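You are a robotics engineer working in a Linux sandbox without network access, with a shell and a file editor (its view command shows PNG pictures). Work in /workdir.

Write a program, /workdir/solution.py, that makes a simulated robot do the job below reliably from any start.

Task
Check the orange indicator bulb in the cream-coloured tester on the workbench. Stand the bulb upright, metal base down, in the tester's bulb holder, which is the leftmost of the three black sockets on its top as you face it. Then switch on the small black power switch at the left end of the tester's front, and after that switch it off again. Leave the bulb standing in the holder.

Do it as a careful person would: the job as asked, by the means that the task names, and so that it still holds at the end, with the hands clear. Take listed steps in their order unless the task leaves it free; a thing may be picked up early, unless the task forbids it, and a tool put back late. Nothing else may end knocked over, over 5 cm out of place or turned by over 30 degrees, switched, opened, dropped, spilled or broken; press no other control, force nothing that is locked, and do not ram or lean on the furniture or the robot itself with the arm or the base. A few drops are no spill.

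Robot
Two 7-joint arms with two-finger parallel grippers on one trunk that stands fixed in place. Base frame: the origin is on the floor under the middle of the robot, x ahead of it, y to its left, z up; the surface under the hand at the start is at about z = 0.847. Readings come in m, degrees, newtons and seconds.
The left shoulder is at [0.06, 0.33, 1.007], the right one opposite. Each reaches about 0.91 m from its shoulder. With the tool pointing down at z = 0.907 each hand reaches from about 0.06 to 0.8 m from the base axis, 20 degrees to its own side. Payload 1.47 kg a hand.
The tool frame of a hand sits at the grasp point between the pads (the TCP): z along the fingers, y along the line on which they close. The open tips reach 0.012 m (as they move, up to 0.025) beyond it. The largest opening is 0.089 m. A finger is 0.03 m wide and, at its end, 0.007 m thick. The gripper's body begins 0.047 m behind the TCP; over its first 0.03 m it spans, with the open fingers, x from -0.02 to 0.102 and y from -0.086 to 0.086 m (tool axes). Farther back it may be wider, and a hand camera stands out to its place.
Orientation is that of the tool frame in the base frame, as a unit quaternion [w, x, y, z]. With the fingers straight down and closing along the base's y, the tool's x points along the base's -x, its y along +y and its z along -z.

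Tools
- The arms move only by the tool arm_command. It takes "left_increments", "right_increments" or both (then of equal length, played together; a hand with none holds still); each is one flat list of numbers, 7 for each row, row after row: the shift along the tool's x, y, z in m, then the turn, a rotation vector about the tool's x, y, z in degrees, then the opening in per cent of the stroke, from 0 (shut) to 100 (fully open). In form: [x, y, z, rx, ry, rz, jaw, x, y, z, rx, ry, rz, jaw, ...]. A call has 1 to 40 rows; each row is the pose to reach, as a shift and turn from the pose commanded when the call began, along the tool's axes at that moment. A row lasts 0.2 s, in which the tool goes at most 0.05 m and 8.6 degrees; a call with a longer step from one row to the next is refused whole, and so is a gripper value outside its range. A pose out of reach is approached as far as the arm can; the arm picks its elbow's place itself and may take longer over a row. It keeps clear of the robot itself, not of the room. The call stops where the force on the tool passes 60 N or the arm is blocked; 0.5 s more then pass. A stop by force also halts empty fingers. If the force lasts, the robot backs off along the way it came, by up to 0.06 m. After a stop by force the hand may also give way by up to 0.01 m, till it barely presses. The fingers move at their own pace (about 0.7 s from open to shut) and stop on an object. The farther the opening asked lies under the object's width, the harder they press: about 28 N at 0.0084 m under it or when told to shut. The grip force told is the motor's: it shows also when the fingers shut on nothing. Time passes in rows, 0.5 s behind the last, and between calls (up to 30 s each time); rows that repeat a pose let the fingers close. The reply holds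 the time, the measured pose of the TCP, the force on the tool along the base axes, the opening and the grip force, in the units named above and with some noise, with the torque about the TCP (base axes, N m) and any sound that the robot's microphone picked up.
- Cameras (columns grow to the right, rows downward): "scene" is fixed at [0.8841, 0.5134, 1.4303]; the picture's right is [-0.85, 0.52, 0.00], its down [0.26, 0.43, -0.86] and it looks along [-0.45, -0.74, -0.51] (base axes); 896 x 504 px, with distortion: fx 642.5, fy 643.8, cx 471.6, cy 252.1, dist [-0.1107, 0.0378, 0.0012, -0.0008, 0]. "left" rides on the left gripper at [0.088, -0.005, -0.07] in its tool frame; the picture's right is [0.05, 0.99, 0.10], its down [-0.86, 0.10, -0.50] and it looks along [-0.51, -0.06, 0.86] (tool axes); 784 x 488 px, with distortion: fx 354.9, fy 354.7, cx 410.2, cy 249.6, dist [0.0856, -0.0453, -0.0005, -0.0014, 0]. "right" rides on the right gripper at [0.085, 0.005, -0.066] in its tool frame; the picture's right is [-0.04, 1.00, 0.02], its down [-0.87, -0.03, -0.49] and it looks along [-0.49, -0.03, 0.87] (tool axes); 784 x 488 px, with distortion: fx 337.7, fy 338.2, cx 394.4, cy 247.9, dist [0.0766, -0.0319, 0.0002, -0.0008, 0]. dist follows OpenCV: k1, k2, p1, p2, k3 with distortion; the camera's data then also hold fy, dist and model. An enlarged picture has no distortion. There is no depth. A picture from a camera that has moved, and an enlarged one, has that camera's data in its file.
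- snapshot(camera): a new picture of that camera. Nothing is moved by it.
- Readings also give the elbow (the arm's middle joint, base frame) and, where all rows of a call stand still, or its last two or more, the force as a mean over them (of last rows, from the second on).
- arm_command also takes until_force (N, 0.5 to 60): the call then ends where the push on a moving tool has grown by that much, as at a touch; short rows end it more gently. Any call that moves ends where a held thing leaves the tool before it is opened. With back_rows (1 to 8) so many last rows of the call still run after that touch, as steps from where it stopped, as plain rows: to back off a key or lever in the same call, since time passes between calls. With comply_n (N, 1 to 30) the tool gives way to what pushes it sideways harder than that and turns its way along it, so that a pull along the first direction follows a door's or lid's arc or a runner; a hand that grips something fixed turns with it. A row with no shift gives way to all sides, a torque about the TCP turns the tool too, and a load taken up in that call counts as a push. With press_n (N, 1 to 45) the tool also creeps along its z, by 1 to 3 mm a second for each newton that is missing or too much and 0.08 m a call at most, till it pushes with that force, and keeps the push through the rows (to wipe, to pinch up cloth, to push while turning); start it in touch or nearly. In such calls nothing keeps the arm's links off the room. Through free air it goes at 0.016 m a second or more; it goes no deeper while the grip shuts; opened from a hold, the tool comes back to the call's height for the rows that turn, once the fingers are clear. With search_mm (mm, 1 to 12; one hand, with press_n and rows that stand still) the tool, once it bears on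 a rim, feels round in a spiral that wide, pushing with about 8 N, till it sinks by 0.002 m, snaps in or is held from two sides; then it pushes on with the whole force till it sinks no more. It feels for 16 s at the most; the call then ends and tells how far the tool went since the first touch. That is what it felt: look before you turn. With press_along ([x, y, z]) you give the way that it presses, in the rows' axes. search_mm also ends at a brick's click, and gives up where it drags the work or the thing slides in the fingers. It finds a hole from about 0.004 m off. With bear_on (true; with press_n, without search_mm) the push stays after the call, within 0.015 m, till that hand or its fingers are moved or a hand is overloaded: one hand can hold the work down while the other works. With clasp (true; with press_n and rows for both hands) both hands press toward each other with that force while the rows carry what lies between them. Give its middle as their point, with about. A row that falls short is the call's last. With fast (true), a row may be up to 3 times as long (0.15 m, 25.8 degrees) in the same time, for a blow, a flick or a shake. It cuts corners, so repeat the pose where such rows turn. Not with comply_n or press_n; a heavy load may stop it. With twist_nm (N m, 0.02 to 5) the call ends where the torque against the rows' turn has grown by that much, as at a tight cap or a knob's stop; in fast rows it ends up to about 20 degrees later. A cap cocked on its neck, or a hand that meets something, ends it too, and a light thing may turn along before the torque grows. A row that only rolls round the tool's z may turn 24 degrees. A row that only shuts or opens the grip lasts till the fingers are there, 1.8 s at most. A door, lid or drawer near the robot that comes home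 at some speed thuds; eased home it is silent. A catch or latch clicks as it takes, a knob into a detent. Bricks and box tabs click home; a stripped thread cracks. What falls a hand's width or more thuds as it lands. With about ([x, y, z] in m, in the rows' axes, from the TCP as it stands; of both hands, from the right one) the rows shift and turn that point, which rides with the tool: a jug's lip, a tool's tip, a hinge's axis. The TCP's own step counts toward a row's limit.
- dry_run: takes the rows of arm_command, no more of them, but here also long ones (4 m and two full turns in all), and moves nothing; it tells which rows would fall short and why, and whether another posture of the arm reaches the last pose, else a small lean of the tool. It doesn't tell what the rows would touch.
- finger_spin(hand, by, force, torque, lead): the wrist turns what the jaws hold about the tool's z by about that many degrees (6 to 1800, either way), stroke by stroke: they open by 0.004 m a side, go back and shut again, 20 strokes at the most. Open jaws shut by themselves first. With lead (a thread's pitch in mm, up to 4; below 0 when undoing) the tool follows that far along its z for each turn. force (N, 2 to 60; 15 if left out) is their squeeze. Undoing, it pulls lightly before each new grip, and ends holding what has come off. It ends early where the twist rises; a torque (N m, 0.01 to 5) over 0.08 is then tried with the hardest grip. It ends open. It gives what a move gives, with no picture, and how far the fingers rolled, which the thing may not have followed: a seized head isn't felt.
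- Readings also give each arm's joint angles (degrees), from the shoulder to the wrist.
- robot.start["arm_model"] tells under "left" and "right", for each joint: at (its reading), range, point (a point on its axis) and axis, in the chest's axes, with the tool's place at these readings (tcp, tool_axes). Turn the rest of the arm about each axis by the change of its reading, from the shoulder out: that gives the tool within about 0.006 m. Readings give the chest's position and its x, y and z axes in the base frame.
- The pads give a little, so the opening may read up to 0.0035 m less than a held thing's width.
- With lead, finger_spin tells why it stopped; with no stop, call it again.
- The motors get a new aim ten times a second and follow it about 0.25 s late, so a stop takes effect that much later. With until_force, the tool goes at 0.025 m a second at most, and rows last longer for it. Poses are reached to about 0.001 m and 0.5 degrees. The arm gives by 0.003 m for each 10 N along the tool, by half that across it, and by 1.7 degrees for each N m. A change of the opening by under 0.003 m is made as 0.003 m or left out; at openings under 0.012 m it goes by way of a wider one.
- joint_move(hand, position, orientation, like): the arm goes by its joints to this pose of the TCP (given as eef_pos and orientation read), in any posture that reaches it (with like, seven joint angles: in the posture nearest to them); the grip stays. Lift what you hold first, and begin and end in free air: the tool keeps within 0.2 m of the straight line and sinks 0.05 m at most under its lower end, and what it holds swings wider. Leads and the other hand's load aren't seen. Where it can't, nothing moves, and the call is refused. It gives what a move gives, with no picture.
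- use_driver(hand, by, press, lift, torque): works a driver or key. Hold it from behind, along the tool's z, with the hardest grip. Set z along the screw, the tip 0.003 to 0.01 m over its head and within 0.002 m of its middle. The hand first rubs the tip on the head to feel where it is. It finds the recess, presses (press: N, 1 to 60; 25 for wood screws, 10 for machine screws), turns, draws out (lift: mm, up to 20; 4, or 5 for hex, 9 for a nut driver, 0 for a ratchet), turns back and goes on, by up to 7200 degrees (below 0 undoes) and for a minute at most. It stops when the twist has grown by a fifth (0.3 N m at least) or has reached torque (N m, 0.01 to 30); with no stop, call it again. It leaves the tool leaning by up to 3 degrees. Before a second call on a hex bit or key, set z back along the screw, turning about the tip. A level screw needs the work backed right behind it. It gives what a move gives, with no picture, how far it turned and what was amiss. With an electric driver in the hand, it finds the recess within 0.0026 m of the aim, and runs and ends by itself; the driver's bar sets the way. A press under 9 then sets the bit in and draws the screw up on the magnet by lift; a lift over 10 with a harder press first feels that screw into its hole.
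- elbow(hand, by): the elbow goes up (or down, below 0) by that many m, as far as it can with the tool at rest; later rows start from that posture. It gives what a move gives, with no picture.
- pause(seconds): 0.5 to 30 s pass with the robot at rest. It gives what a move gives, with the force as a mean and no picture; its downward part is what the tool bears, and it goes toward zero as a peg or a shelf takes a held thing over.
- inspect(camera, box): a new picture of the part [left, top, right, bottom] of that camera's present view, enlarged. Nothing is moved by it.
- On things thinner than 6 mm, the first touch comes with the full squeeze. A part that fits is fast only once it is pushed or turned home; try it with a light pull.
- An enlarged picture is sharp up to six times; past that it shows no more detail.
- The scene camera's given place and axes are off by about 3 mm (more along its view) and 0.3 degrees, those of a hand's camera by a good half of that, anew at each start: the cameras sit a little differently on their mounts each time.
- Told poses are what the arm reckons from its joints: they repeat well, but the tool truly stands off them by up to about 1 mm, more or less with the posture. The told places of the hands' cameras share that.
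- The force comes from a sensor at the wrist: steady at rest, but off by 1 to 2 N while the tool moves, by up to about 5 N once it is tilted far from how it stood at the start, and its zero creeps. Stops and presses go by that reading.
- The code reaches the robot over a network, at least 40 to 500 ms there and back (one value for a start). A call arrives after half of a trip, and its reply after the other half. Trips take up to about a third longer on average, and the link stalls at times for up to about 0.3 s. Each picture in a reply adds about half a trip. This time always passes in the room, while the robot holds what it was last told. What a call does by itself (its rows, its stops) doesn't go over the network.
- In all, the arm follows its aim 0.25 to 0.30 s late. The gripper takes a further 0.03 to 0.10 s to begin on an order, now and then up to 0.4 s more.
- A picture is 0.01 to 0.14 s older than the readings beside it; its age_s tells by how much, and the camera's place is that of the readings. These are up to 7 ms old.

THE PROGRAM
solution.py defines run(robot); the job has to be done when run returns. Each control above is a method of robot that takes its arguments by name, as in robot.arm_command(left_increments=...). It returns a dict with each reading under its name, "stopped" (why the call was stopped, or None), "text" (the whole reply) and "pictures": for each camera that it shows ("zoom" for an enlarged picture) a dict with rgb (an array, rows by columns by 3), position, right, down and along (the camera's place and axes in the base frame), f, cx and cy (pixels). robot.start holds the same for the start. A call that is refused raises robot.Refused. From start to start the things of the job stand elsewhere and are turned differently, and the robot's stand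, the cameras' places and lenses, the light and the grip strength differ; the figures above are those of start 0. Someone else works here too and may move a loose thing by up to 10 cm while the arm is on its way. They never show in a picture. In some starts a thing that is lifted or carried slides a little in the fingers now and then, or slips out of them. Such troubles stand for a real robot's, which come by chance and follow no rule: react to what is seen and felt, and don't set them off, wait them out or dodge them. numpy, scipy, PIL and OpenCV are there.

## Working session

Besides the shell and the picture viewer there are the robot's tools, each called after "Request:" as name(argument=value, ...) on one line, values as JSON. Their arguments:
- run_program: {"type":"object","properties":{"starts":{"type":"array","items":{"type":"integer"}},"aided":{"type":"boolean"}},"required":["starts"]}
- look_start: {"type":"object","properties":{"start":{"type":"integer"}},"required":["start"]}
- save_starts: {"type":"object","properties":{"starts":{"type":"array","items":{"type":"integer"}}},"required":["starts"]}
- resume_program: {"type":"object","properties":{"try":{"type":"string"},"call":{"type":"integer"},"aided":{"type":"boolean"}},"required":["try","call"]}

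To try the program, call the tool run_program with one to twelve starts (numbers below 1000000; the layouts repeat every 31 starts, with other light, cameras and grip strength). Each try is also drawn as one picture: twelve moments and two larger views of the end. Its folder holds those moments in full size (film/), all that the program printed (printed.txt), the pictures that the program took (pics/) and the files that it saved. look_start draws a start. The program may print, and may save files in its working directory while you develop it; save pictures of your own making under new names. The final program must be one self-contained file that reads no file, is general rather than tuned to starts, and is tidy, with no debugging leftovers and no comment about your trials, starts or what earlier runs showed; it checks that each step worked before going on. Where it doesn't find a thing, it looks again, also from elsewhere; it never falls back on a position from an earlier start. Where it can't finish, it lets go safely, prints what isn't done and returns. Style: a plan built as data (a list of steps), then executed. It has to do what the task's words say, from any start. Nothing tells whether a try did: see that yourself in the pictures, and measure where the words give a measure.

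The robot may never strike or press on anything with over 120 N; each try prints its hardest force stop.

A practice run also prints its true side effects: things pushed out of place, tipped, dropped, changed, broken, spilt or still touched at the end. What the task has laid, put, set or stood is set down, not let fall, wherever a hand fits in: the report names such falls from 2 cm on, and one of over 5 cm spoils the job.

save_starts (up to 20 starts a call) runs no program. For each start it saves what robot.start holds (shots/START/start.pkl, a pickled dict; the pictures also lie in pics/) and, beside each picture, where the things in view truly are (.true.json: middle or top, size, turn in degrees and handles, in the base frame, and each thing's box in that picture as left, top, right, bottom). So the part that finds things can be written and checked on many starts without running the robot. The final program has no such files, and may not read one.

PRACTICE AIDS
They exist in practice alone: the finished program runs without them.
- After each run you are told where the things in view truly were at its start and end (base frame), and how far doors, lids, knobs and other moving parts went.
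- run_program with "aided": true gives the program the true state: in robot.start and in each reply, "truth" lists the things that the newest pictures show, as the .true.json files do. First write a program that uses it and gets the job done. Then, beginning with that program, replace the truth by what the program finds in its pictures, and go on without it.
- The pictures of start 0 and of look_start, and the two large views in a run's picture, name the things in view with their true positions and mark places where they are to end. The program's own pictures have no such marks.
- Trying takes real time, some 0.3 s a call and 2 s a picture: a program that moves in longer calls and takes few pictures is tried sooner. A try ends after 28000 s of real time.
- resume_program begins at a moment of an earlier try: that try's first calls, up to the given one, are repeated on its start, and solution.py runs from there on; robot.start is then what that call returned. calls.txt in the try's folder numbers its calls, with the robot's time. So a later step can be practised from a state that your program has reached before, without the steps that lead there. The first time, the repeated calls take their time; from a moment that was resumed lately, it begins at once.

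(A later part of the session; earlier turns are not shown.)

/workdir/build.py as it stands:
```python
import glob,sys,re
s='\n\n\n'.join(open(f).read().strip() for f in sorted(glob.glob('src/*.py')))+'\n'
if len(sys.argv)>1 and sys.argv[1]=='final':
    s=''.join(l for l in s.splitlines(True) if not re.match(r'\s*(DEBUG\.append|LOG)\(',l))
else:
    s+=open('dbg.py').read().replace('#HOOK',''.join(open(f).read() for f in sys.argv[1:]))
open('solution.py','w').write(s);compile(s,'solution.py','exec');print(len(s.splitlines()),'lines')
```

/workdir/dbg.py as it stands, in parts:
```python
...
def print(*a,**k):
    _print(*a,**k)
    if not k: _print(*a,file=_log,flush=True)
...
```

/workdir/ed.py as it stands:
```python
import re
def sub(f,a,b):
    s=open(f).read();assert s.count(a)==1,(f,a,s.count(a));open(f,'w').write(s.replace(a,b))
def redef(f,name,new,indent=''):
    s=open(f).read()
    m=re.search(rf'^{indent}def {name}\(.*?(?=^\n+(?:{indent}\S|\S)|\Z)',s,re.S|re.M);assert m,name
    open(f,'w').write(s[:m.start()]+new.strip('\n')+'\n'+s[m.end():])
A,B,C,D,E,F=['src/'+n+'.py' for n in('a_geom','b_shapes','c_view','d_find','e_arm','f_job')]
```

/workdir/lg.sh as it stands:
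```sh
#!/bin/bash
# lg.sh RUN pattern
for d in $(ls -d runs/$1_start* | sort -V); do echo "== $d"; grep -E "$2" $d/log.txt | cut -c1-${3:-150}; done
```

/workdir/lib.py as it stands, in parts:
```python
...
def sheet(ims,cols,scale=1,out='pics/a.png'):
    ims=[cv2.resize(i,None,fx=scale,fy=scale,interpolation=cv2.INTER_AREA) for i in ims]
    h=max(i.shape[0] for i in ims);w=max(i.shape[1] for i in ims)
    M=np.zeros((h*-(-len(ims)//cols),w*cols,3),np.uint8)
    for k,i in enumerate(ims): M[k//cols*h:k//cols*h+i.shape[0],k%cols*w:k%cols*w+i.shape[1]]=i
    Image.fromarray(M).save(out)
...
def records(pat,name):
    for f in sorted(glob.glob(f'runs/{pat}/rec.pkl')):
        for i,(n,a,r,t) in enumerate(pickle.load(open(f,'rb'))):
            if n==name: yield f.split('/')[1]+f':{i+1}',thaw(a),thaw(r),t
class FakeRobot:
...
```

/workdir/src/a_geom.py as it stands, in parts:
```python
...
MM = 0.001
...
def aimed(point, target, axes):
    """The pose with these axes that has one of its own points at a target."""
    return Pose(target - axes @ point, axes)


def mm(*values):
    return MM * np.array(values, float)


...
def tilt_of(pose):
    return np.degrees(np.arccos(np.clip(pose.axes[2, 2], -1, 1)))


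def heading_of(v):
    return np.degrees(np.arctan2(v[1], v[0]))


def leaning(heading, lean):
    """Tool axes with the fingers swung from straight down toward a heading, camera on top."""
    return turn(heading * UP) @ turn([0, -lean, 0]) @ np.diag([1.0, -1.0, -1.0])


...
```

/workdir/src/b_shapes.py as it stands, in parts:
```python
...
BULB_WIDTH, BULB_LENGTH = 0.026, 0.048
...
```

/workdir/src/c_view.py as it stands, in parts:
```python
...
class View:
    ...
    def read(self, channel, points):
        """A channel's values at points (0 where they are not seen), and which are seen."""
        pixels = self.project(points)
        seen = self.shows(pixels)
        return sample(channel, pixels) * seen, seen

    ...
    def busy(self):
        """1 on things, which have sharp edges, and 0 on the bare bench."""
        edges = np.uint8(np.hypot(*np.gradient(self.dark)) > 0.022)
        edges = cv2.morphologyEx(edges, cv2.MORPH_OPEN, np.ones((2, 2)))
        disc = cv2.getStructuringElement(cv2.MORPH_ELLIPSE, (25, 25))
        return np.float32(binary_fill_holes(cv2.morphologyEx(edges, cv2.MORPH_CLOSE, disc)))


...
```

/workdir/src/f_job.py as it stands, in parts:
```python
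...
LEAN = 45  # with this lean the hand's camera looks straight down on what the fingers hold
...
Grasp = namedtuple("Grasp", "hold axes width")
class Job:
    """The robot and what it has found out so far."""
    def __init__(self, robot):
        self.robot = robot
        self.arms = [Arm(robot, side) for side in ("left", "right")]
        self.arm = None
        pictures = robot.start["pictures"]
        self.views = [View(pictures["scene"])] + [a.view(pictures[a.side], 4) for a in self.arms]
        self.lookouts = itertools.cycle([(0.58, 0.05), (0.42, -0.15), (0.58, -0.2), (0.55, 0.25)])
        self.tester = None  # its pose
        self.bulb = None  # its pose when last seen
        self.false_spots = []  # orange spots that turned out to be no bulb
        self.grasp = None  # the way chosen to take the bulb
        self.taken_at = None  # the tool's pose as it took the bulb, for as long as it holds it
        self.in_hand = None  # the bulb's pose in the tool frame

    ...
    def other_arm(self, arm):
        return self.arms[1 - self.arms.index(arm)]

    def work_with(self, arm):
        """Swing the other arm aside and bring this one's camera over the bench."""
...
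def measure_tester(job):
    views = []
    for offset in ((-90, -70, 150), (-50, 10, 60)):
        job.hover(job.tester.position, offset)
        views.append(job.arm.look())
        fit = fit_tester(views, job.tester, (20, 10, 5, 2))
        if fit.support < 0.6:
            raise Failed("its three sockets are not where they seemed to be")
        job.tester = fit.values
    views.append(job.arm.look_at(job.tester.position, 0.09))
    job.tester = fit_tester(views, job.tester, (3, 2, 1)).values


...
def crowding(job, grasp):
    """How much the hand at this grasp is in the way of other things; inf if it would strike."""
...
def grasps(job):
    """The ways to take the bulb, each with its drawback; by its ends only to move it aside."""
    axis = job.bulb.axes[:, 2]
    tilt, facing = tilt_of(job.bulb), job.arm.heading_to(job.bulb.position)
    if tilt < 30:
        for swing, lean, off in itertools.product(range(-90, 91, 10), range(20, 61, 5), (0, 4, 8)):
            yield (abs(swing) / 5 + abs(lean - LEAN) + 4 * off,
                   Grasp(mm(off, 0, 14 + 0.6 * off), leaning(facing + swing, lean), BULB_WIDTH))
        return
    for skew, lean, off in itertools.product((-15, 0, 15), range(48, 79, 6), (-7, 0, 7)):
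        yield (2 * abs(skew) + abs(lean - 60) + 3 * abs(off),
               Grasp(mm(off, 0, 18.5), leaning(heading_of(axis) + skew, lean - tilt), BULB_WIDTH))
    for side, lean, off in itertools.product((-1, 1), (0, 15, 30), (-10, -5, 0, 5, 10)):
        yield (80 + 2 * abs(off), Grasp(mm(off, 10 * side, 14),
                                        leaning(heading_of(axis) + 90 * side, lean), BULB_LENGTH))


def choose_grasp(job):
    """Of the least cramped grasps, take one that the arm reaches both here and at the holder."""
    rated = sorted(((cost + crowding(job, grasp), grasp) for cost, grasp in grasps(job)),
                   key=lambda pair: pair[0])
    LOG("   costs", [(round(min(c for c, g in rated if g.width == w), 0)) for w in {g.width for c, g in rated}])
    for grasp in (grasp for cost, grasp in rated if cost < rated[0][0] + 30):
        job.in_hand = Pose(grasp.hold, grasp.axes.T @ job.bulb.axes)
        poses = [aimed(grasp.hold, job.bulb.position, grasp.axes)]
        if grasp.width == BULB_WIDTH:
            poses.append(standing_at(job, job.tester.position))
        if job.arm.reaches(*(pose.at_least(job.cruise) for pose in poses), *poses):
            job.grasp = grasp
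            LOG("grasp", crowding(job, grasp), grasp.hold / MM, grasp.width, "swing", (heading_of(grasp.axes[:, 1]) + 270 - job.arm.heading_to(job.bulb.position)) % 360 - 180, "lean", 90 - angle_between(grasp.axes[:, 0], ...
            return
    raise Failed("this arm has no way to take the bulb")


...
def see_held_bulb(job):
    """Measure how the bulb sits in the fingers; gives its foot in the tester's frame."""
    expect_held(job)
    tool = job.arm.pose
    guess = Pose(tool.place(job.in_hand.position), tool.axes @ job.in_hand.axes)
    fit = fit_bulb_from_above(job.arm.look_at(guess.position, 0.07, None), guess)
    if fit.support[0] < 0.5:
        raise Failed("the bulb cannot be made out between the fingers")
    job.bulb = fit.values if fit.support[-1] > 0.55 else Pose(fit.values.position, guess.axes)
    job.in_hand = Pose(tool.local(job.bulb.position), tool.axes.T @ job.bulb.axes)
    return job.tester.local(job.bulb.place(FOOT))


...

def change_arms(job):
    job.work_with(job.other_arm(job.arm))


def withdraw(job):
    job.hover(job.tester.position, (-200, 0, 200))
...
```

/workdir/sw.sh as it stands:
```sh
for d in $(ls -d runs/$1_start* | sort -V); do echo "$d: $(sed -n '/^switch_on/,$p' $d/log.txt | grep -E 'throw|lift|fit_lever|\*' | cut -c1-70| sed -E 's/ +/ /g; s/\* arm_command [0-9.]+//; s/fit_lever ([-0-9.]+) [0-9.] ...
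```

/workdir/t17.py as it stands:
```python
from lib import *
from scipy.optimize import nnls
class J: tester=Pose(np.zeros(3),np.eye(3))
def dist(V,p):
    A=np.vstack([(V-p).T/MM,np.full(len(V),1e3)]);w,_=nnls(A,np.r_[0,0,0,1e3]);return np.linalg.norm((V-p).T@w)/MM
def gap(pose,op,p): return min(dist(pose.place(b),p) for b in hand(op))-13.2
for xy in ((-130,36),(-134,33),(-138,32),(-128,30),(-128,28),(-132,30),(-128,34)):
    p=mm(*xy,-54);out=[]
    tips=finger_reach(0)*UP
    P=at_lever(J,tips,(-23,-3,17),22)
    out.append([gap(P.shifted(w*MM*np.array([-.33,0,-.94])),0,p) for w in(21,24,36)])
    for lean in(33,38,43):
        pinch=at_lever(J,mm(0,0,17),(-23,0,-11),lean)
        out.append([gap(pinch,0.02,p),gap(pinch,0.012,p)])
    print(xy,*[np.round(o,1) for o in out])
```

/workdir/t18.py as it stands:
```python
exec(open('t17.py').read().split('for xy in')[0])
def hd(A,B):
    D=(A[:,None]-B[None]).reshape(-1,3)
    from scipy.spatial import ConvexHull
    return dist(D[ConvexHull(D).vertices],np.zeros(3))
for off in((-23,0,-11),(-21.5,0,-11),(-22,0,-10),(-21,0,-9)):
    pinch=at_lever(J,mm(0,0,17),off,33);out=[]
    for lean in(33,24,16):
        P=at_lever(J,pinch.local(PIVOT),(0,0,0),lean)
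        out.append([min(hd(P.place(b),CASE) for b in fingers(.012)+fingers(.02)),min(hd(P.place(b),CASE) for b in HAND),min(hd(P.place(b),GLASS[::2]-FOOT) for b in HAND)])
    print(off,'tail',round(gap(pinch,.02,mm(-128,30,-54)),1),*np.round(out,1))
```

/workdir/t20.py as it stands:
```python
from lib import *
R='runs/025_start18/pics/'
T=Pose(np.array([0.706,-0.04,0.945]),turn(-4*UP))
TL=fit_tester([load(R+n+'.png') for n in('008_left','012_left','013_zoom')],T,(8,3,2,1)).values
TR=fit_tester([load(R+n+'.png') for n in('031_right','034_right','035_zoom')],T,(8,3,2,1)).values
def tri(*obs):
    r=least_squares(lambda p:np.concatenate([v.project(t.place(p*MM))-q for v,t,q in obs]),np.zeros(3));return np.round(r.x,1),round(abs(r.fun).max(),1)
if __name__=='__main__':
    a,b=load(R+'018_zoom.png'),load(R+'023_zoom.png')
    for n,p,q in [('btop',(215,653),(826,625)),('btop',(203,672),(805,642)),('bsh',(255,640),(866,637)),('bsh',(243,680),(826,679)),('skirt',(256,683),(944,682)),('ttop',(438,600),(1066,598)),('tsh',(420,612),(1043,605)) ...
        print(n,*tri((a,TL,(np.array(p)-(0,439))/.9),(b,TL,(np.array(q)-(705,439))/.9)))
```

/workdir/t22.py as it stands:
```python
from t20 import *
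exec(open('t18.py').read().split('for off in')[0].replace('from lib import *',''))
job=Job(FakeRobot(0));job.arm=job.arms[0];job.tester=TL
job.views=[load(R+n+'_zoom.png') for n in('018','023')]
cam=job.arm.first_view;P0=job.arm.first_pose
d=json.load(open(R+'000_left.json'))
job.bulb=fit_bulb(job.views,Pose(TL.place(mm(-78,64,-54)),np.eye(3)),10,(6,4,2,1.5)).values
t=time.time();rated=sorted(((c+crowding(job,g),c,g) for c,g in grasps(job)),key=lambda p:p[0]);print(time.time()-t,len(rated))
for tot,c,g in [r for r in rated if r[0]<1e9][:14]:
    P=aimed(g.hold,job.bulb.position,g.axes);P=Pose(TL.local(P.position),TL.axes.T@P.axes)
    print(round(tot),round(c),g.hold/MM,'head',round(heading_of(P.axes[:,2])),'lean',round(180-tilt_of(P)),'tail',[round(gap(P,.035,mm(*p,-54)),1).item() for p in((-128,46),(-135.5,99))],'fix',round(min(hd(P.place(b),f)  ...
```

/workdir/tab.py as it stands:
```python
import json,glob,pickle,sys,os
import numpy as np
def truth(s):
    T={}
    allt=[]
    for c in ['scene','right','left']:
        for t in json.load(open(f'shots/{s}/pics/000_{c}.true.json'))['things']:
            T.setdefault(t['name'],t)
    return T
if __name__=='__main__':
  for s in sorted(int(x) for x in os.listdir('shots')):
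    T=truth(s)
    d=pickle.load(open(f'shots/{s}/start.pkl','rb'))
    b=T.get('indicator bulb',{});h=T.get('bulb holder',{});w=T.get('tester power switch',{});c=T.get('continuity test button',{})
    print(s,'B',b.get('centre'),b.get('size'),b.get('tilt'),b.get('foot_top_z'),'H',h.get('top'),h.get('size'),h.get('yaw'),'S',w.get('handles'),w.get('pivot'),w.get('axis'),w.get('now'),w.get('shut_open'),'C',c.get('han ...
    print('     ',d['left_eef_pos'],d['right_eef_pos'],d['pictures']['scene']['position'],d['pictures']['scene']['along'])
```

Request:
run_program(starts=[18,49,80,111,142,173], aided=true)

```text
start 18: the program ran to its end; ended at 228 s after 134 calls; force stops 0; side effects: none; picture: runs/026_start18/film.png
truly, at the start (base frame, m): indicator bulb middle [0.631, 0.027, 0.881], turned -41.0 degrees; bulb holder top [0.706, -0.04, 0.945], turned -94.0 degrees; tester power switch middle [0.623, -0.02, 0.903], turned to 0.0 degrees (shut 0.0, open 50.0); relay middle [0.544, -0.118, 0.871], turned -150.0 degrees; fuse middle [0.513, -0.048, 0.86], turned 144.0 degrees; relay middle [0.583, -0.252, 0.871], turned -75.0 degrees; continuity test button middle [0.616, -0.225, 0.892], slid to -0.0 (shut 0.0, open 0.006); new spark plug middle [0.515, 0.276, 0.866], turned -39.0 degrees; scorched fuse middle [0.605, -0.138, 0.86], turned 59.0 degrees; tail light bulb middle [0.581, 0.012, 0.881], turned -40.0 degrees; tail light bulb middle [0.576, 0.066, 0.881], turned -102.0 degrees; injector tester bleed valve middle [0.562, -0.387, 0.889], turned to 90.0 degrees (shut 0.0, open 90.0); chamber pressure dial middle [0.633, 0.124, 0.905], turned to 0.0 degrees (shut 0.0, open 180.0); diesel injector middle [0.537, -0.398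, 0.869], turned -4.0 degrees; spark test button middle [0.645, 0.249, 0.907], slid to -0.0 (shut 0.0, open 0.006); main bench second drawer middle [0.396, -0.131, 0.724], slid to 0.0 (shut 0.0, open 0.34)
truly, at the end (base frame, m): indicator bulb middle [0.707, -0.041, 0.969], turned -33.0 degrees; bulb holder top [0.706, -0.04, 0.945], turned -94.0 degrees; tester power switch middle [0.623, -0.02, 0.903], turned to 0.0 degrees (shut 0.0, open 50.0); tail light bulb middle [0.576, 0.066, 0.881], turned -102.0 degrees; chamber pressure dial middle [0.633, 0.124, 0.905], turned to 0.0 degrees (shut 0.0, open 180.0); tail light bulb middle [0.578, 0.007, 0.881], turned -40.0 degrees; fuse middle [0.513, -0.048, 0.86], turned 144.0 degrees; spark test button middle [0.645, 0.249, 0.907], slid to -0.0 (shut 0.0, open 0.006); relay middle [0.544, -0.118, 0.871], turned -150.0 degrees; scorched fuse middle [0.605, -0.138, 0.86], turned 59.0 degrees; continuity test button middle [0.616, -0.225, 0.892], slid to -0.0 (shut 0.0, open 0.006); new spark plug middle [0.578, 0.359, 0.866], turned -9.0 degrees; relay middle [0.583, -0.252, 0.871], turned -75.0 degrees
truly, parts that move: tester power switch turns from 0 (shut) to 50 (open) degrees: 0 at the start, 0 to 50 on the way, 0 at the end; continuity test button slides from 0 (shut) to 6 (open) mm: -0 at the start, -0 to -0 on the way, -0 at the end; injector tester bleed valve turns from 0 (shut) to 90 (open) degrees: 90 at the start, 90 to 90 on the way, 90 at the end; chamber pressure dial turns from 0 (shut) to 180 (open) degrees: 0 at the start, 0 to 0 on the way, 0 at the end; spark test button slides from 0 (shut) to 6 (open) mm: -0 at the start, -0 to -0 on the way, -0 at the end; main bench second drawer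 slides from 0 (shut) to 340 (open) mm: 0 at the start, 0 to 0 on the way, 0 at the end; injector tester lever turns from 0 (shut) to 35 (open) degrees: -0 at the start, -0 to -0 on the way, -0 at the end
Could not pick up the bulb: the bulb is no longer where it was
Could not pick up the bulb: stopped in row 18 (left hand): the force on the tool changed by as much as was asked; the commanded pose now lies on the row's line, as far along as the tool got
Done: the bulb stands in the holder; the tester was switched on and off.

start 49: the program ran to its end; ended at 129 s after 86 calls; force stops 0; side effects: none; picture: runs/026_start49/film.png
truly, at the start (base frame, m): indicator bulb middle [0.631, 0.027, 0.881], turned -41.0 degrees; bulb holder top [0.706, -0.04, 0.945], turned -94.0 degrees; tester power switch middle [0.623, -0.02, 0.903], turned to 0.0 degrees (shut 0.0, open 50.0); relay middle [0.544, -0.118, 0.871], turned -150.0 degrees; fuse middle [0.513, -0.048, 0.86], turned 144.0 degrees; new spark plug middle [0.515, 0.276, 0.866], turned -39.0 degrees; relay middle [0.583, -0.252, 0.871], turned -75.0 degrees; tail light bulb middle [0.576, 0.066, 0.881], turned -102.0 degrees; continuity test button middle [0.616, -0.225, 0.892], slid to -0.0 (shut 0.0, open 0.006); scorched fuse middle [0.605, -0.138, 0.86], turned 59.0 degrees; chamber pressure dial middle [0.633, 0.124, 0.905], turned to 0.0 degrees (shut 0.0, open 180.0); tail light bulb middle [0.581, 0.012, 0.881], turned -40.0 degrees; spark test button middle [0.645, 0.249, 0.907], slid to -0.0 (shut 0.0, open 0.006); injector tester bleed valve middle [0.562, -0.387, 0.889], turned to 90.0 degrees (shut 0.0, open 90.0); diesel injector middle [0.537, -0.398, 0.869],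 turned -4.0 degrees; new spark plug middle [0.578, 0.359, 0.866], turned -9.0 degrees
truly, at the end (base frame, m): indicator bulb middle [0.706, -0.041, 0.969], turned -44.0 degrees; bulb holder top [0.706, -0.04, 0.945], turned -94.0 degrees; tester power switch middle [0.623, -0.02, 0.903], turned to 0.0 degrees (shut 0.0, open 50.0); tail light bulb middle [0.576, 0.066, 0.881], turned -102.0 degrees; chamber pressure dial middle [0.633, 0.124, 0.905], turned to 0.0 degrees (shut 0.0, open 180.0); tail light bulb middle [0.581, 0.012, 0.881], turned -40.0 degrees; fuse middle [0.513, -0.048, 0.86], turned 144.0 degrees; relay middle [0.544, -0.118, 0.871], turned -150.0 degrees; scorched fuse middle [0.605, -0.138, 0.86], turned 59.0 degrees; new spark plug middle [0.515, 0.276, 0.866], turned -39.0 degrees; continuity test button middle [0.616, -0.225, 0.892], slid to -0.0 (shut 0.0, open 0.006); relay middle [0.583, -0.252, 0.871], turned -75.0 degrees
truly, parts that move: tester power switch turns from 0 (shut) to 50 (open) degrees: 0 at the start, 0 to 50 on the way, 0 at the end; continuity test button slides from 0 (shut) to 6 (open) mm: -0 at the start, -0 to -0 on the way, -0 at the end; chamber pressure dial turns from 0 (shut) to 180 (open) degrees: 0 at the start, 0 to 0 on the way, 0 at the end; spark test button slides from 0 (shut) to 6 (open) mm: -0 at the start, -0 to -0 on the way, -0 at the end; injector tester bleed valve turns from 0 (shut) to 90 (open) degrees: 90 at the start, 90 to 90 on the way, 90 at the end; main bench second drawer slides from 0 (shut) to 340 (open) mm: 0 at the start, 0 to 0 on the way, 0 at the end; plug cleaner lid turns from 0 (shut) to 100 (open) degrees: -0 at the start, -0 to -0 on the way, -0 at the end; injector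 tester lever turns from 0 (shut) to 35 (open) degrees: -0 at the start, -0 to -0 on the way, -0 at the end
Done: the bulb stands in the holder; the tester was switched on and off.

start 80: the program ran to its end; ended at 116 s after 86 calls; force stops 0; side effects: none; picture: runs/026_start80/film.png
truly, at the start (base frame, m): indicator bulb middle [0.631, 0.027, 0.881], turned -41.0 degrees; bulb holder top [0.706, -0.04, 0.945], turned -94.0 degrees; tester power switch middle [0.623, -0.02, 0.903], turned to 0.0 degrees (shut 0.0, open 50.0); relay middle [0.544, -0.118, 0.871], turned -150.0 degrees; tail light bulb middle [0.576, 0.066, 0.881], turned -102.0 degrees; fuse middle [0.513, -0.048, 0.86], turned 144.0 degrees; new spark plug middle [0.515, 0.276, 0.866], turned -39.0 degrees; relay middle [0.583, -0.252, 0.871], turned -75.0 degrees; continuity test button middle [0.616, -0.225, 0.892], slid to -0.0 (shut 0.0, open 0.006); chamber pressure dial middle [0.633, 0.124, 0.905], turned to 0.0 degrees (shut 0.0, open 180.0); tail light bulb middle [0.581, 0.012, 0.881], turned -40.0 degrees; scorched fuse middle [0.605, -0.138, 0.86], turned 59.0 degrees; injector tester bleed valve middle [0.562, -0.387, 0.889], turned to 90.0 degrees (shut 0.0, open 90.0); spark test button middle [0.645, 0.249, 0.907], slid to -0.0 (shut 0.0, open 0.006); diesel injector middle [0.537, -0.398, 0.869], turned -4.0 degrees; new spark plug middle [0.578, 0.359, 0.866], turned -9.0 degrees
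truly, at the end (base frame, m): indicator bulb middle [0.707, -0.041, 0.969], turned -44.0 degrees; bulb holder top [0.706, -0.04, 0.945], turned -94.0 degrees; tester power switch middle [0.623, -0.02, 0.903], turned to 0.0 degrees (shut 0.0, open 50.0); tail light bulb middle [0.576, 0.066, 0.881], turned -102.0 degrees; chamber pressure dial middle [0.633, 0.124, 0.905], turned to 0.0 degrees (shut 0.0, open 180.0); tail light bulb middle [0.581, 0.012, 0.881], turned -40.0 degrees; fuse middle [0.513, -0.048, 0.86], turned 144.0 degrees; spark test button middle [0.645, 0.249, 0.907], slid to -0.0 (shut 0.0, open 0.006); relay middle [0.544, -0.118, 0.871], turned -150.0 degrees; scorched fuse middle [0.605, -0.138, 0.86], turned 59.0 degrees; new spark plug middle [0.515, 0.276, 0.866], turned -39.0 degrees; continuity test button middle [0.616, -0.225, 0.892], slid to -0.0 (shut 0.0, open 0.006); new spark plug middle [0.578, 0.359, 0.866], turned -9.0 degrees; relay middle [0.583, -0.252, 0.871], turned -75.0 degrees
truly, parts that move: tester power switch turns from 0 (shut) to 50 (open) degrees: 0 at the start, 0 to 50 on the way, 0 at the end; continuity test button slides from 0 (shut) to 6 (open) mm: -0 at the start, -0 to -0 on the way, -0 at the end; chamber pressure dial turns from 0 (shut) to 180 (open) degrees: 0 at the start, 0 to 0 on the way, 0 at the end; injector tester bleed valve turns from 0 (shut) to 90 (open) degrees: 90 at the start, 90 to 90 on the way, 90 at the end; spark test button slides from 0 (shut) to 6 (open) mm: -0 at the start, -0 to -0 on the way, -0 at the end; main bench second drawer slides from 0 (shut) to 340 (open) mm: 0 at the start, 0 to 0 on the way, 0 at the end; plug cleaner lid turns from 0 (shut) to 100 (open)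 degrees: -0 at the start, -0 to -0 on the way, -0 at the end; injector tester lever turns from 0 (shut) to 35 (open) degrees: -0 at the start, -0 to -0 on the way, -0 at the end
Done: the bulb stands in the holder; the tester was switched on and off.

start 111: the program ran to its end; ended at 151 s after 98 calls; force stops 0; side effects: none; picture: runs/026_start111/film.png
truly, at the start (base frame, m): indicator bulb middle [0.631, 0.027, 0.881], turned -41.0 degrees; bulb holder top [0.706, -0.04, 0.945], turned -94.0 degrees; tester power switch middle [0.623, -0.02, 0.903], turned to 0.0 degrees (shut 0.0, open 50.0); tail light bulb middle [0.576, 0.066, 0.881], turned -102.0 degrees; new spark plug middle [0.515, 0.276, 0.866], turned -39.0 degrees; chamber pressure dial middle [0.633, 0.124, 0.905], turned to 0.0 degrees (shut 0.0, open 180.0); tail light bulb middle [0.581, 0.012, 0.881], turned -40.0 degrees; fuse middle [0.513, -0.048, 0.86], turned 144.0 degrees; relay middle [0.544, -0.118, 0.871], turned -150.0 degrees; spark test button middle [0.645, 0.249, 0.907], slid to -0.0 (shut 0.0, open 0.006); continuity test button middle [0.616, -0.225, 0.892], slid to -0.0 (shut 0.0, open 0.006); relay middle [0.583, -0.252, 0.871], turned -75.0 degrees; scorched fuse middle [0.605, -0.138, 0.86], turned 59.0 degrees; new spark plug middle [0.578, 0.359, 0.866], turned -9.0 degrees
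truly, at the end (base frame, m): indicator bulb middle [0.706, -0.04, 0.969], turned -43.0 degrees; bulb holder top [0.706, -0.04, 0.945], turned -94.0 degrees; tester power switch middle [0.623, -0.02, 0.903], turned to 0.0 degrees (shut 0.0, open 50.0); tail light bulb middle [0.576, 0.066, 0.881], turned -102.0 degrees; chamber pressure dial middle [0.633, 0.124, 0.905], turned to 0.0 degrees (shut 0.0, open 180.0); tail light bulb middle [0.581, 0.012, 0.881], turned -40.0 degrees; fuse middle [0.513, -0.048, 0.86], turned 144.0 degrees; relay middle [0.544, -0.118, 0.871], turned -150.0 degrees; scorched fuse middle [0.605, -0.138, 0.86], turned 59.0 degrees; new spark plug middle [0.515, 0.276, 0.866], turned -39.0 degrees; continuity test button middle [0.616, -0.225, 0.892], slid to -0.0 (shut 0.0, open 0.006); new spark plug middle [0.578, 0.359, 0.866], turned -9.0 degrees; relay middle [0.583, -0.252, 0.871], turned -75.0 degrees
truly, parts that move: tester power switch turns from 0 (shut) to 50 (open) degrees: 0 at the start, 0 to 50 on the way, 0 at the end; chamber pressure dial turns from 0 (shut) to 180 (open) degrees: 0 at the start, 0 to 0 on the way, 0 at the end; spark test button slides from 0 (shut) to 6 (open) mm: -0 at the start, -0 to -0 on the way, -0 at the end; continuity test button slides from 0 (shut) to 6 (open) mm: -0 at the start, -0 to -0 on the way, -0 at the end; injector tester bleed valve turns from 0 (shut) to 90 (open) degrees: 90 at the start, 90 to 90 on the way, 90 at the end; plug cleaner lid turns from 0 (shut) to 100 (open) degrees: -0 at the start, -0 to -0 on the way, -0 at the end; injector tester lever turns from 0 (shut) to 35 (open) degrees: -0 at the start, -0 to -0 on the way, -0 at the end
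Done: the bulb stands in the holder; the tester was switched on and off.

start 142: the program ran to its end; ended at 174 s after 97 calls; force stops 0; side effects: none; picture: runs/026_start142/film.png
truly, at the start (base frame, m): indicator bulb middle [0.631, 0.027, 0.881], turned -41.0 degrees; bulb holder top [0.706, -0.04, 0.945], turned -94.0 degrees; tester power switch middle [0.623, -0.02, 0.903], turned to 0.0 degrees (shut 0.0, open 50.0); relay middle [0.544, -0.118, 0.871], turned -150.0 degrees; fuse middle [0.513, -0.048, 0.86], turned 144.0 degrees; new spark plug middle [0.515, 0.276, 0.866], turned -39.0 degrees; tail light bulb middle [0.576, 0.066, 0.881], turned -102.0 degrees; relay middle [0.583, -0.252, 0.871], turned -75.0 degrees; continuity test button middle [0.616, -0.225, 0.892], slid to -0.0 (shut 0.0, open 0.006); chamber pressure dial middle [0.633, 0.124, 0.905], turned to 0.0 degrees (shut 0.0, open 180.0); scorched fuse middle [0.605, -0.138, 0.86], turned 59.0 degrees; tail light bulb middle [0.581, 0.012, 0.881], turned -40.0 degrees; spark test button middle [0.645, 0.249, 0.907], slid to -0.0 (shut 0.0, open 0.006); injector tester bleed valve middle [0.562, -0.387, 0.889], turned to 90.0 degrees (shut 0.0, open 90.0); diesel injector middle [0.537, -0.398, 0.869], turned -4.0 degrees; new spark plug middle [0.578, 0.359, 0.866], turned -9.0 degrees
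truly, at the end (base frame, m): indicator bulb middle [0.707, -0.04, 0.969], turned -44.0 degrees; bulb holder top [0.706, -0.04, 0.945], turned -94.0 degrees; tester power switch middle [0.623, -0.02, 0.903], turned to 0.0 degrees (shut 0.0, open 50.0); tail light bulb middle [0.576, 0.066, 0.881], turned -102.0 degrees; chamber pressure dial middle [0.633, 0.124, 0.905], turned to 0.0 degrees (shut 0.0, open 180.0); tail light bulb middle [0.581, 0.012, 0.881], turned -40.0 degrees; fuse middle [0.513, -0.048, 0.86], turned 144.0 degrees; relay middle [0.544, -0.118, 0.871], turned -150.0 degrees; scorched fuse middle [0.605, -0.138, 0.86], turned 59.0 degrees; continuity test button middle [0.616, -0.225, 0.892], slid to -0.0 (shut 0.0, open 0.006); relay middle [0.583, -0.252, 0.871], turned -75.0 degrees
truly, parts that move: tester power switch turns from 0 (shut) to 50 (open) degrees: 0 at the start, 0 to 50 on the way, 0 at the end; continuity test button slides from 0 (shut) to 6 (open) mm: -0 at the start, -0 to -0 on the way, -0 at the end; chamber pressure dial turns from 0 (shut) to 180 (open) degrees: 0 at the start, 0 to 0 on the way, 0 at the end; spark test button slides from 0 (shut) to 6 (open) mm: -0 at the start, -0 to -0 on the way, -0 at the end; injector tester bleed valve turns from 0 (shut) to 90 (open) degrees: 90 at the start, 90 to 90 on the way, 90 at the end; main bench second drawer slides from 0 (shut) to 340 (open) mm: 0 at the start, 0 to 0 on the way, 0 at the end; plug cleaner lid turns from 0 (shut) to 100 (open) degrees: -0 at the start, -0 to -0 on the way, -0 at the end; injector tester lever turns from 0 (shut) to 35 (open) degrees: -0 at the start, -0 to -0 on the way, -0 at the end
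Done: the bulb stands in the holder; the tester was switched on and off.

start 173: the program ran to its end; ended at 113 s after 74 calls; force stops 0; side effects: none; picture: runs/026_start173/film.png
truly, at the start (base frame, m): indicator bulb middle [0.631, 0.027, 0.881], turned -41.0 degrees; bulb holder top [0.706, -0.04, 0.945], turned -94.0 degrees; tester power switch middle [0.623, -0.02, 0.903], turned to 0.0 degrees (shut 0.0, open 50.0); new spark plug middle [0.515, 0.276, 0.866], turned -39.0 degrees; relay middle [0.544, -0.118, 0.871], turned -150.0 degrees; tail light bulb middle [0.576, 0.066, 0.881], turned -102.0 degrees; fuse middle [0.513, -0.048, 0.86], turned 144.0 degrees; chamber pressure dial middle [0.633, 0.124, 0.905], turned to 0.0 degrees (shut 0.0, open 180.0); tail light bulb middle [0.581, 0.012, 0.881], turned -40.0 degrees; relay middle [0.583, -0.252, 0.871], turned -75.0 degrees; continuity test button middle [0.616, -0.225, 0.892], slid to -0.0 (shut 0.0, open 0.006); spark test button middle [0.645, 0.249, 0.907], slid to -0.0 (shut 0.0, open 0.006); scorched fuse middle [0.605, -0.138, 0.86], turned 59.0 degrees; new spark plug middle [0.578, 0.359, 0.866], turned -9.0 degrees; injector tester bleed valve middle [0.562, -0.387, 0.889], turned to 90.0 degrees (shut 0.0, open 90.0); diesel injector middle [0.537, -0.398, 0.869], turned -4.0 degrees
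truly, at the end (base frame, m): indicator bulb middle [0.706, -0.042, 0.969], turned -44.0 degrees; bulb holder top [0.706, -0.04, 0.945], turned -94.0 degrees; tester power switch middle [0.623, -0.02, 0.903], turned to 0.5 degrees (shut 0.0, open 50.0); tail light bulb middle [0.576, 0.066, 0.881], turned -102.0 degrees; chamber pressure dial middle [0.633, 0.124, 0.905], turned to 0.0 degrees (shut 0.0, open 180.0); tail light bulb middle [0.581, 0.012, 0.881], turned -40.0 degrees; fuse middle [0.513, -0.048, 0.86], turned 144.0 degrees; relay middle [0.544, -0.118, 0.871], turned -150.0 degrees; scorched fuse middle [0.605, -0.138, 0.86], turned 59.0 degrees; new spark plug middle [0.515, 0.276, 0.866], turned -39.0 degrees; continuity test button middle [0.616, -0.225, 0.892], slid to -0.0 (shut 0.0, open 0.006); new spark plug middle [0.578, 0.359, 0.866], turned -9.0 degrees; relay middle [0.583, -0.252, 0.871], turned -75.0 degrees
truly, parts that move: tester power switch turns from 0 (shut) to 50 (open) degrees: 0 at the start, 0 to 50 on the way, 0.5 at the end; chamber pressure dial turns from 0 (shut) to 180 (open) degrees: 0 at the start, 0 to 0 on the way, 0 at the end; continuity test button slides from 0 (shut) to 6 (open) mm: -0 at the start, -0 to -0 on the way, -0 at the end; spark test button slides from 0 (shut) to 6 (open) mm: -0 at the start, -0 to -0 on the way, -0 at the end; injector tester bleed valve turns from 0 (shut) to 90 (open) degrees: 90 at the start, 90 to 90 on the way, 90 at the end; main bench second drawer slides from 0 (shut) to 340 (open) mm: 0 at the start, 0 to 0 on the way, 0 at the end; plug cleaner lid turns from 0 (shut) to 100 (open) degrees: -0 at the start, -0 to -0 on the way, -0 at the end; injector tester lever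 turns from 0 (shut) to 35 (open) degrees: -0 at the start, -0 to -0 on the way, -0 at the end
Done: the bulb stands in the holder; the tester was switched on and off.
```

```bash
cd /workdir; sed -n '/^find_bulb/,/^release/p' runs/026_start18/log.txt | grep -v swing\ [0-9]*\\.[0-9]*\ \\[ | cut -c1-130 | sed -E 's/fit_bulb_from_above//; s/ +/ /g'; ./lg.sh 026 'grasp [0-9]'; ./sw.sh 026 | cut -c1-260; cd runs/026_start18; ls f*fit_bulb.jpg
```

```text
find_bulb 18.40
 spot_bulb [640. 20. 871.]
 spot_bulb [630. 25. 892.]
 fit_bulb foot [-77.7 63.6 -89. ] tilt 0.77 [ 98. 100.] w 88.80 err [ 0.9 -1. 0. ] 0
choose_grasp 29.50
 costs [np.float64(73.0)]
grasp 30.84 [ 8. 0. 18.8] 0.03 swing -0.00 lean 35.00
pick_bulb 29.50
 fit_bulb foot [-78.2 63.9 -90.1] tilt 0.83 [100. 0.] w 35.20 err [ 0.4 -0.6 -1.1] 0
 fit_bulb foot [-76.8 64.9 -85.1] tilt 0.87 [31. 0.] w 34.80 err [ 26.8 -16.8 3.9] 0
Could not pick up the bulb: the bulb is no longer where it was
look_again 43.40
find_bulb 49.80
 spot_bulb [610. 45. 882.]
 spot_bulb [605. 45. 892.]
 fit_bulb foot [-104. 78.9 -89. ] tilt 0.80 [100. 100.] w 88.40 err [ 0.5 -1.2 -0. ] 0
choose_grasp 58.60
 costs [np.float64(64.0)]
grasp 57.43 [ 0. 0. 14.] 0.03 swing -10.00 lean 40.00
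pick_bulb 58.60
 fit_bulb foot [-104.6 79.8 -90.3] tilt 0.75 [100. 0.] w 35.60 err [-0. -0.3 -1.3] 0
 * arm_command 74.40 stopped in row 18 (left hand): the force on the tool changed by as much as was asked; the commanded pose no
Could not pick up the bulb: stopped in row 18 (left hand): the force on the tool changed by as much as was asked; the commanded po
look_again 74.40
find_bulb 80.30
 spot_bulb [610. 45. 882.]
 spot_bulb [605. 45. 892.]
 fit_bulb foot [-103.9 79.1 -89. ] tilt 0.76 [100. 100.] w 88.80 err [ 0.6 -1. 0. ] 0
choose_grasp 89.20
 costs [np.float64(33.0)]
grasp 30.92 [ 0. 0. 14.] 0.03 swing -10.00 lean 45.00
pick_bulb 89.20
 fit_bulb foot [-104.4 79.7 -90.8] tilt 0.80 [100. 0.] w 34.80 err [ 0.1 -0.4 -1.8] 0
 fit_bulb foot [-105.9 79.7 -88.2] tilt 0.61 [100. 0.] w 34.80 err [-0.8 -0.1 0.8] 0
check_hold 110.30
insert_bulb 110.30
 foot [-1.3 0.6 40.5] tilt 0.49 [100. 0. 100.] w 25.60 err [-1. -1.4 1.6] 1
 foot [-0.6 -0.6 20.6] tilt 0.60 [100. 0. 100.] w 25.60 err [-0.7 -1.4 1.6] 1
 * arm_command 120.50 stopped in row 12 (left hand): the force on the tool changed by as much as was asked; the commanded pose n
 foot [ 0.1 -0.8 1.1] tilt 0.98 [100. 0. 100.] w 25.60 err [-1.2 -0.7 2.1] 1
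release_bulb 120.50
== runs/026_start18
choose_grasp 29.50
grasp 30.84 [ 8.   0.  18.8] 0.03 swing -0.00 lean 35.00
choose_grasp 58.60
grasp 57.43 [ 0.  0. 14.] 0.03 swing -10.00 lean 40.00
choose_grasp 89.20
grasp 30.92 [ 0.  0. 14.] 0.03 swing -10.00 lean 45.00
== runs/026_start49
choose_grasp 26.80
grasp 101.55 [ 8.   0.  18.8] 0.03 swing 0.00 lean 35.00
== runs/026_start80
choose_grasp 24.40
grasp 33.24 [ 8.   0.  18.8] 0.03 swing 0.00 lean 35.00
== runs/026_start111
choose_grasp 26.90
grasp 131.09 [ 8.   0.  18.8] 0.03 swing -0.00 lean 35.00
== runs/026_start142
choose_grasp 30.20
grasp 31.78 [ 8.   0.  18.8] 0.03 swing 0.00 lean 35.00
== runs/026_start173
choose_grasp 26.60
grasp 33.34 [ 8.   0.  18.8] 0.03 swing 0.00 lean 40.00
runs/026_start18:  0.3 0.2 0.5  click -0.1 => -24.00 50.00  [ 1.5 0. -15.3] => -5.58 31.60  [ 6. -1. -11.3] => 10.71 13.50  click  [ 4.4 0. -13.1] => 26.39 0.00
runs/026_start49:  1.1 0.2 0.1 -0.3  click -0.9 => -23.63 50.00  [ 2.8 -4.1 -10.5] => -5.54 32.00  [ 3.9 -1.3 -16.1]  click => 26.64 0.00
runs/026_start80:  -0.4 -0.3 -0.2 -0.3  click -0.3 => -24.28 50.00  [ 6.6 -0.5 -9.5] => -6.59 32.90  [ 2.1 2. -14.1]  click => 26.59 0.00
runs/026_start111:  7.9 10.3 7.1 2.9  click 0.3 => -23.40 50.00  [ 3.8 1. -13.8] => -7.95 34.20  [ 1.3 2.3 -14.1] => 9.45 15.80  click  [ 3. -1. -14.6] => 26.22 0.00
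runs/026_start142:  4.1 1.8 2.4  click 1.1 => -23.65 50.00  [ 2.9 1.7 -12.4] => -5.95 32.30  [ 5.6 -1. -7.9] => 9.67 15.30  click  [ 2.5 1.7 -15.7] => 26.39 0.00
runs/026_start173:  0.7 0.7 0.5 0.5  click 0.7 => -23.95 50.00  click  [-1.7 4.4 -6.4] => 25.94 0.50
f08_fit_bulb.jpg
f09_fit_bulb.jpg
f10_fit_bulb.jpg
f13_fit_bulb.jpg
f14_fit_bulb.jpg
f17_fit_bulb.jpg
f18_fit_bulb.jpg
f19_fit_bulb.jpg
f23_fit_bulb.jpg
f28_fit_bulb.jpg
```

```bash
cd /workdir && cat > t26.py <<'E'
from lib import *
exec(open('t17.py').read().split('for xy in')[0].replace('from lib import *',''))
import sys
job=Job(FakeRobot(0));job.arm=job.arms[0]
job.tester=TL=[r for _,a,r,t in records('026_start18','fit_tester')][-1].values
tag,a,r,t=[x for x in records('026_start18','fit_bulb') if x[0].endswith(':13')][0]
job.views,job.bulb=a[0],r.values
tails=[np.array(p) for p in([0.581, 0.012, 0.891],[0.576, 0.066, 0.891])]
rows=[]
for c,g in grasps(job):
    k=crowding(job,g)
    if k<1e9:
        P=aimed(g.hold,job.bulb.position,g.axes)
        rows.append((c+k,c,k,g.hold[0]/MM,heading_of((TL.axes.T@P.axes)[:,2]),180-tilt_of(P),*[gap(P,.035,p) for p in tails]))
rows=np.array(rows);np.set_printoptions(precision=1)
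print(rows[rows[:,0].argsort()][:8]);print(rows[(-rows[:,-2:].min(1)).argsort()][:8])
sheet([v.rgb for v in job.views]+[np.uint8(v.rgb*(0.4+0.6*v.busy[...,None])) for v in job.views],2,0.8)
E
python t26.py
```

```text
[[ 64.4   7.   57.4   0.  -34.4  40.   -4.8   9.3]
 [ 66.2   2.   64.2   0.  -34.4  45.   -4.8   8.1]
 [ 68.9  12.   56.9   0.  -34.4  35.   -4.8  10.5]
 [ 70.2   7.   63.2   0.  -34.4  50.   -4.8   7.2]
 [ 73.6   0.   73.6   0.  -24.4  45.   -5.6   2.9]
 [ 75.8  17.   58.8   0.  -34.4  30.   -4.8  11.7]
 [ 76.9  18.   58.9   4.  -34.4  45.   -4.8   6.3]
 [ 77.2  23.   54.2   4.  -34.4  40.   -4.8   7.2]]
[[105.2  56.   49.2   8.  -44.4  25.   -2.4   2.1]
 [108.5  51.   57.5   8.  -44.4  30.   -2.4   1.2]
 [110.5  46.   64.5   8.  -44.4  35.   -2.4   0.2]
 [111.9  31.   80.9   0.    5.6  20.   -3.   -1.7]
 [101.2  29.   72.2   0.   -4.4  20.   -3.3   1.9]
 [109.9  24.   85.9   0.   -4.4  25.   -3.5   0.8]
 [118.3  19.   99.3   0.   -4.4  30.   -3.7  -0.5]
 [122.3  26.   96.3   0.    5.6  25.   -3.7  -2.6]]
```

View /workdir/pics/a.png

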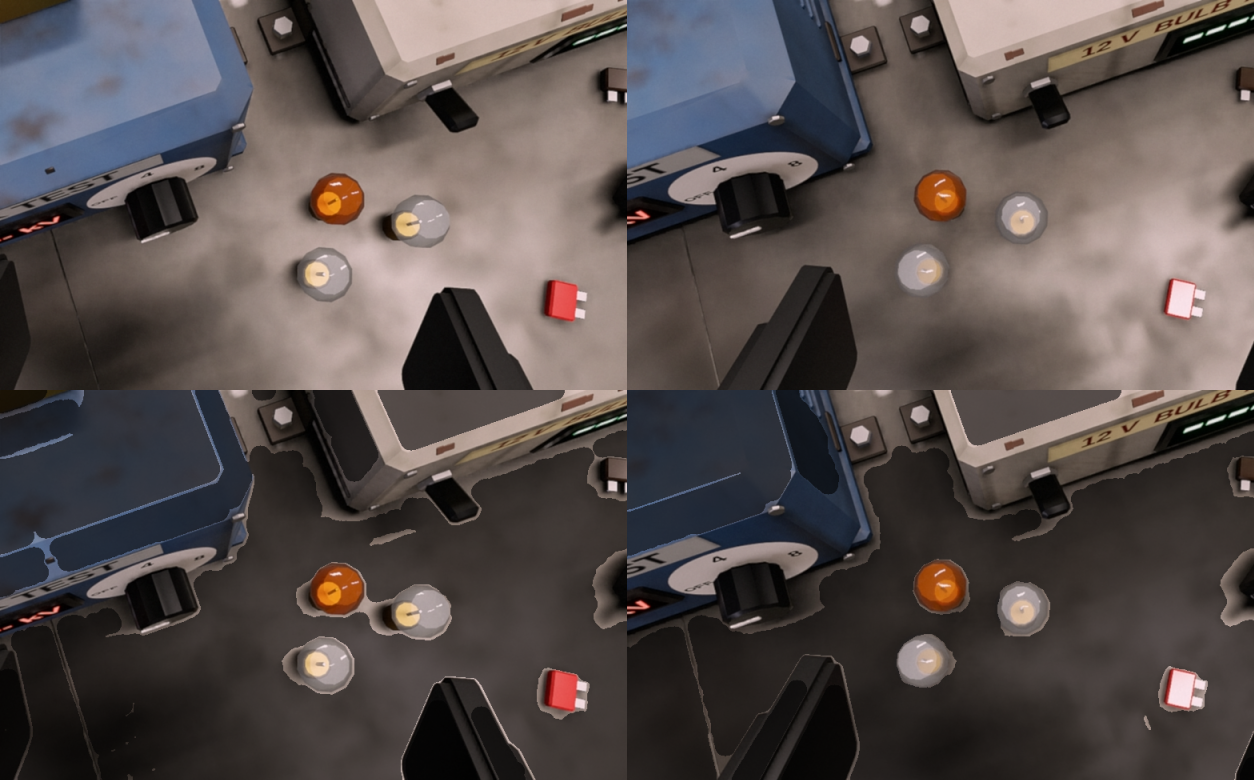

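```bash
cd /workdir && python - <<'E'
from ed import *
sub(F,'''        for swing, lean, off in itertools.product(range(-90, 91, 10), range(20, 61, 5), (0, 4, 8)):
            yield (abs(swing) / 5 + abs(lean - LEAN) + 4 * off,
                   Grasp(mm(off, 0, 14 + 0.6 * off), leaning(facing + swing, lean), BULB_WIDTH))
''','''        for swing, lean, off in itertools.product(range(-90, 91, 10), range(20, 61, 5),
                                                  range(-8, 9, 4)):
            hold = mm(off, 0, 14 + 0.6 * abs(off))
            yield (abs(swing) / 10 + abs(lean - LEAN) / 2 + 2 * abs(off),
                   Grasp(hold, leaning(facing + swing, lean), BULB_WIDTH))
''')
sub(F,"if cost < rated[0][0] + 30):","if cost < rated[0][0] + job.leeway):")
sub(F,"        self.grasp = None  # the way chosen to take the bulb\n","        self.grasp = None  # the way chosen to take the bulb\n        self.leeway = 25  # how much more cramped than the best one a grasp in reach may be\n")
redef(F,'change_arms','''
def change_arms(job):
    job.leeway *= 2
    job.work_with(job.other_arm(job.arm))
''')
E
sed -i '$d' t26.py; time python t26.py; python t22.py | head -5
```

```text
[[41.4 29.  12.4 -8.   5.6 25.   3.6  5.4]
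 [42.6 30.5 12.1 -8.  -4.4 20.   1.6  9.9]
 [43.  26.5 16.5 -8.   5.6 30.   2.5  4.2]
 [43.  31.5 11.5 -8.   5.6 20.   4.4  6.3]
 [44.  28.  16.  -8.  -4.4 25.   1.1  8.8]
 [46.4 30.  16.4 -8.  15.6 25.   7.1  1.8]
 [46.6 25.5 21.1 -8.  -4.4 30.   0.5  7.4]
 [47.3 23.5 23.8 -4.   5.6 20.   0.6  2.3]]
[[43.  31.5 11.5 -8.   5.6 20.   4.4  6.3]
 [41.4 29.  12.4 -8.   5.6 25.   3.6  5.4]
 [48.4 32.5 15.9 -8.  15.6 20.   8.1  2.6]
 [43.  26.5 16.5 -8.   5.6 30.   2.5  4.2]
 [46.4 30.  16.4 -8.  15.6 25.   7.1  1.8]
 [42.6 30.5 12.1 -8.  -4.4 20.   1.6  9.9]
 [52.9 24.  28.9 -8.   5.6 35.   1.4  2.8]
 [44.  28.  16.  -8.  -4.4 25.   1.1  8.8]]
1.9937927722930908 855
51 21 [ 8.   0.  18.8] head -25 lean 35 tail [0.6, 19.6] fix 5.0
54 24 [ 8.   0.  18.8] head -15 lean 30 tail [1.1, 18.2] fix 4.0
55 27 [ 8.   0.  18.8] head -15 lean 25 tail [2.8, 20.7] fix 4.0
56 18 [ 8.   0.  18.8] head -25 lean 40 tail [-0.3, 14.1] fix 4.4
real	0m6.332s
user	0m12.112s
sys	0m0.127s
```

```bash
cd /workdir; python build.py
```

```text
1119 lines
```

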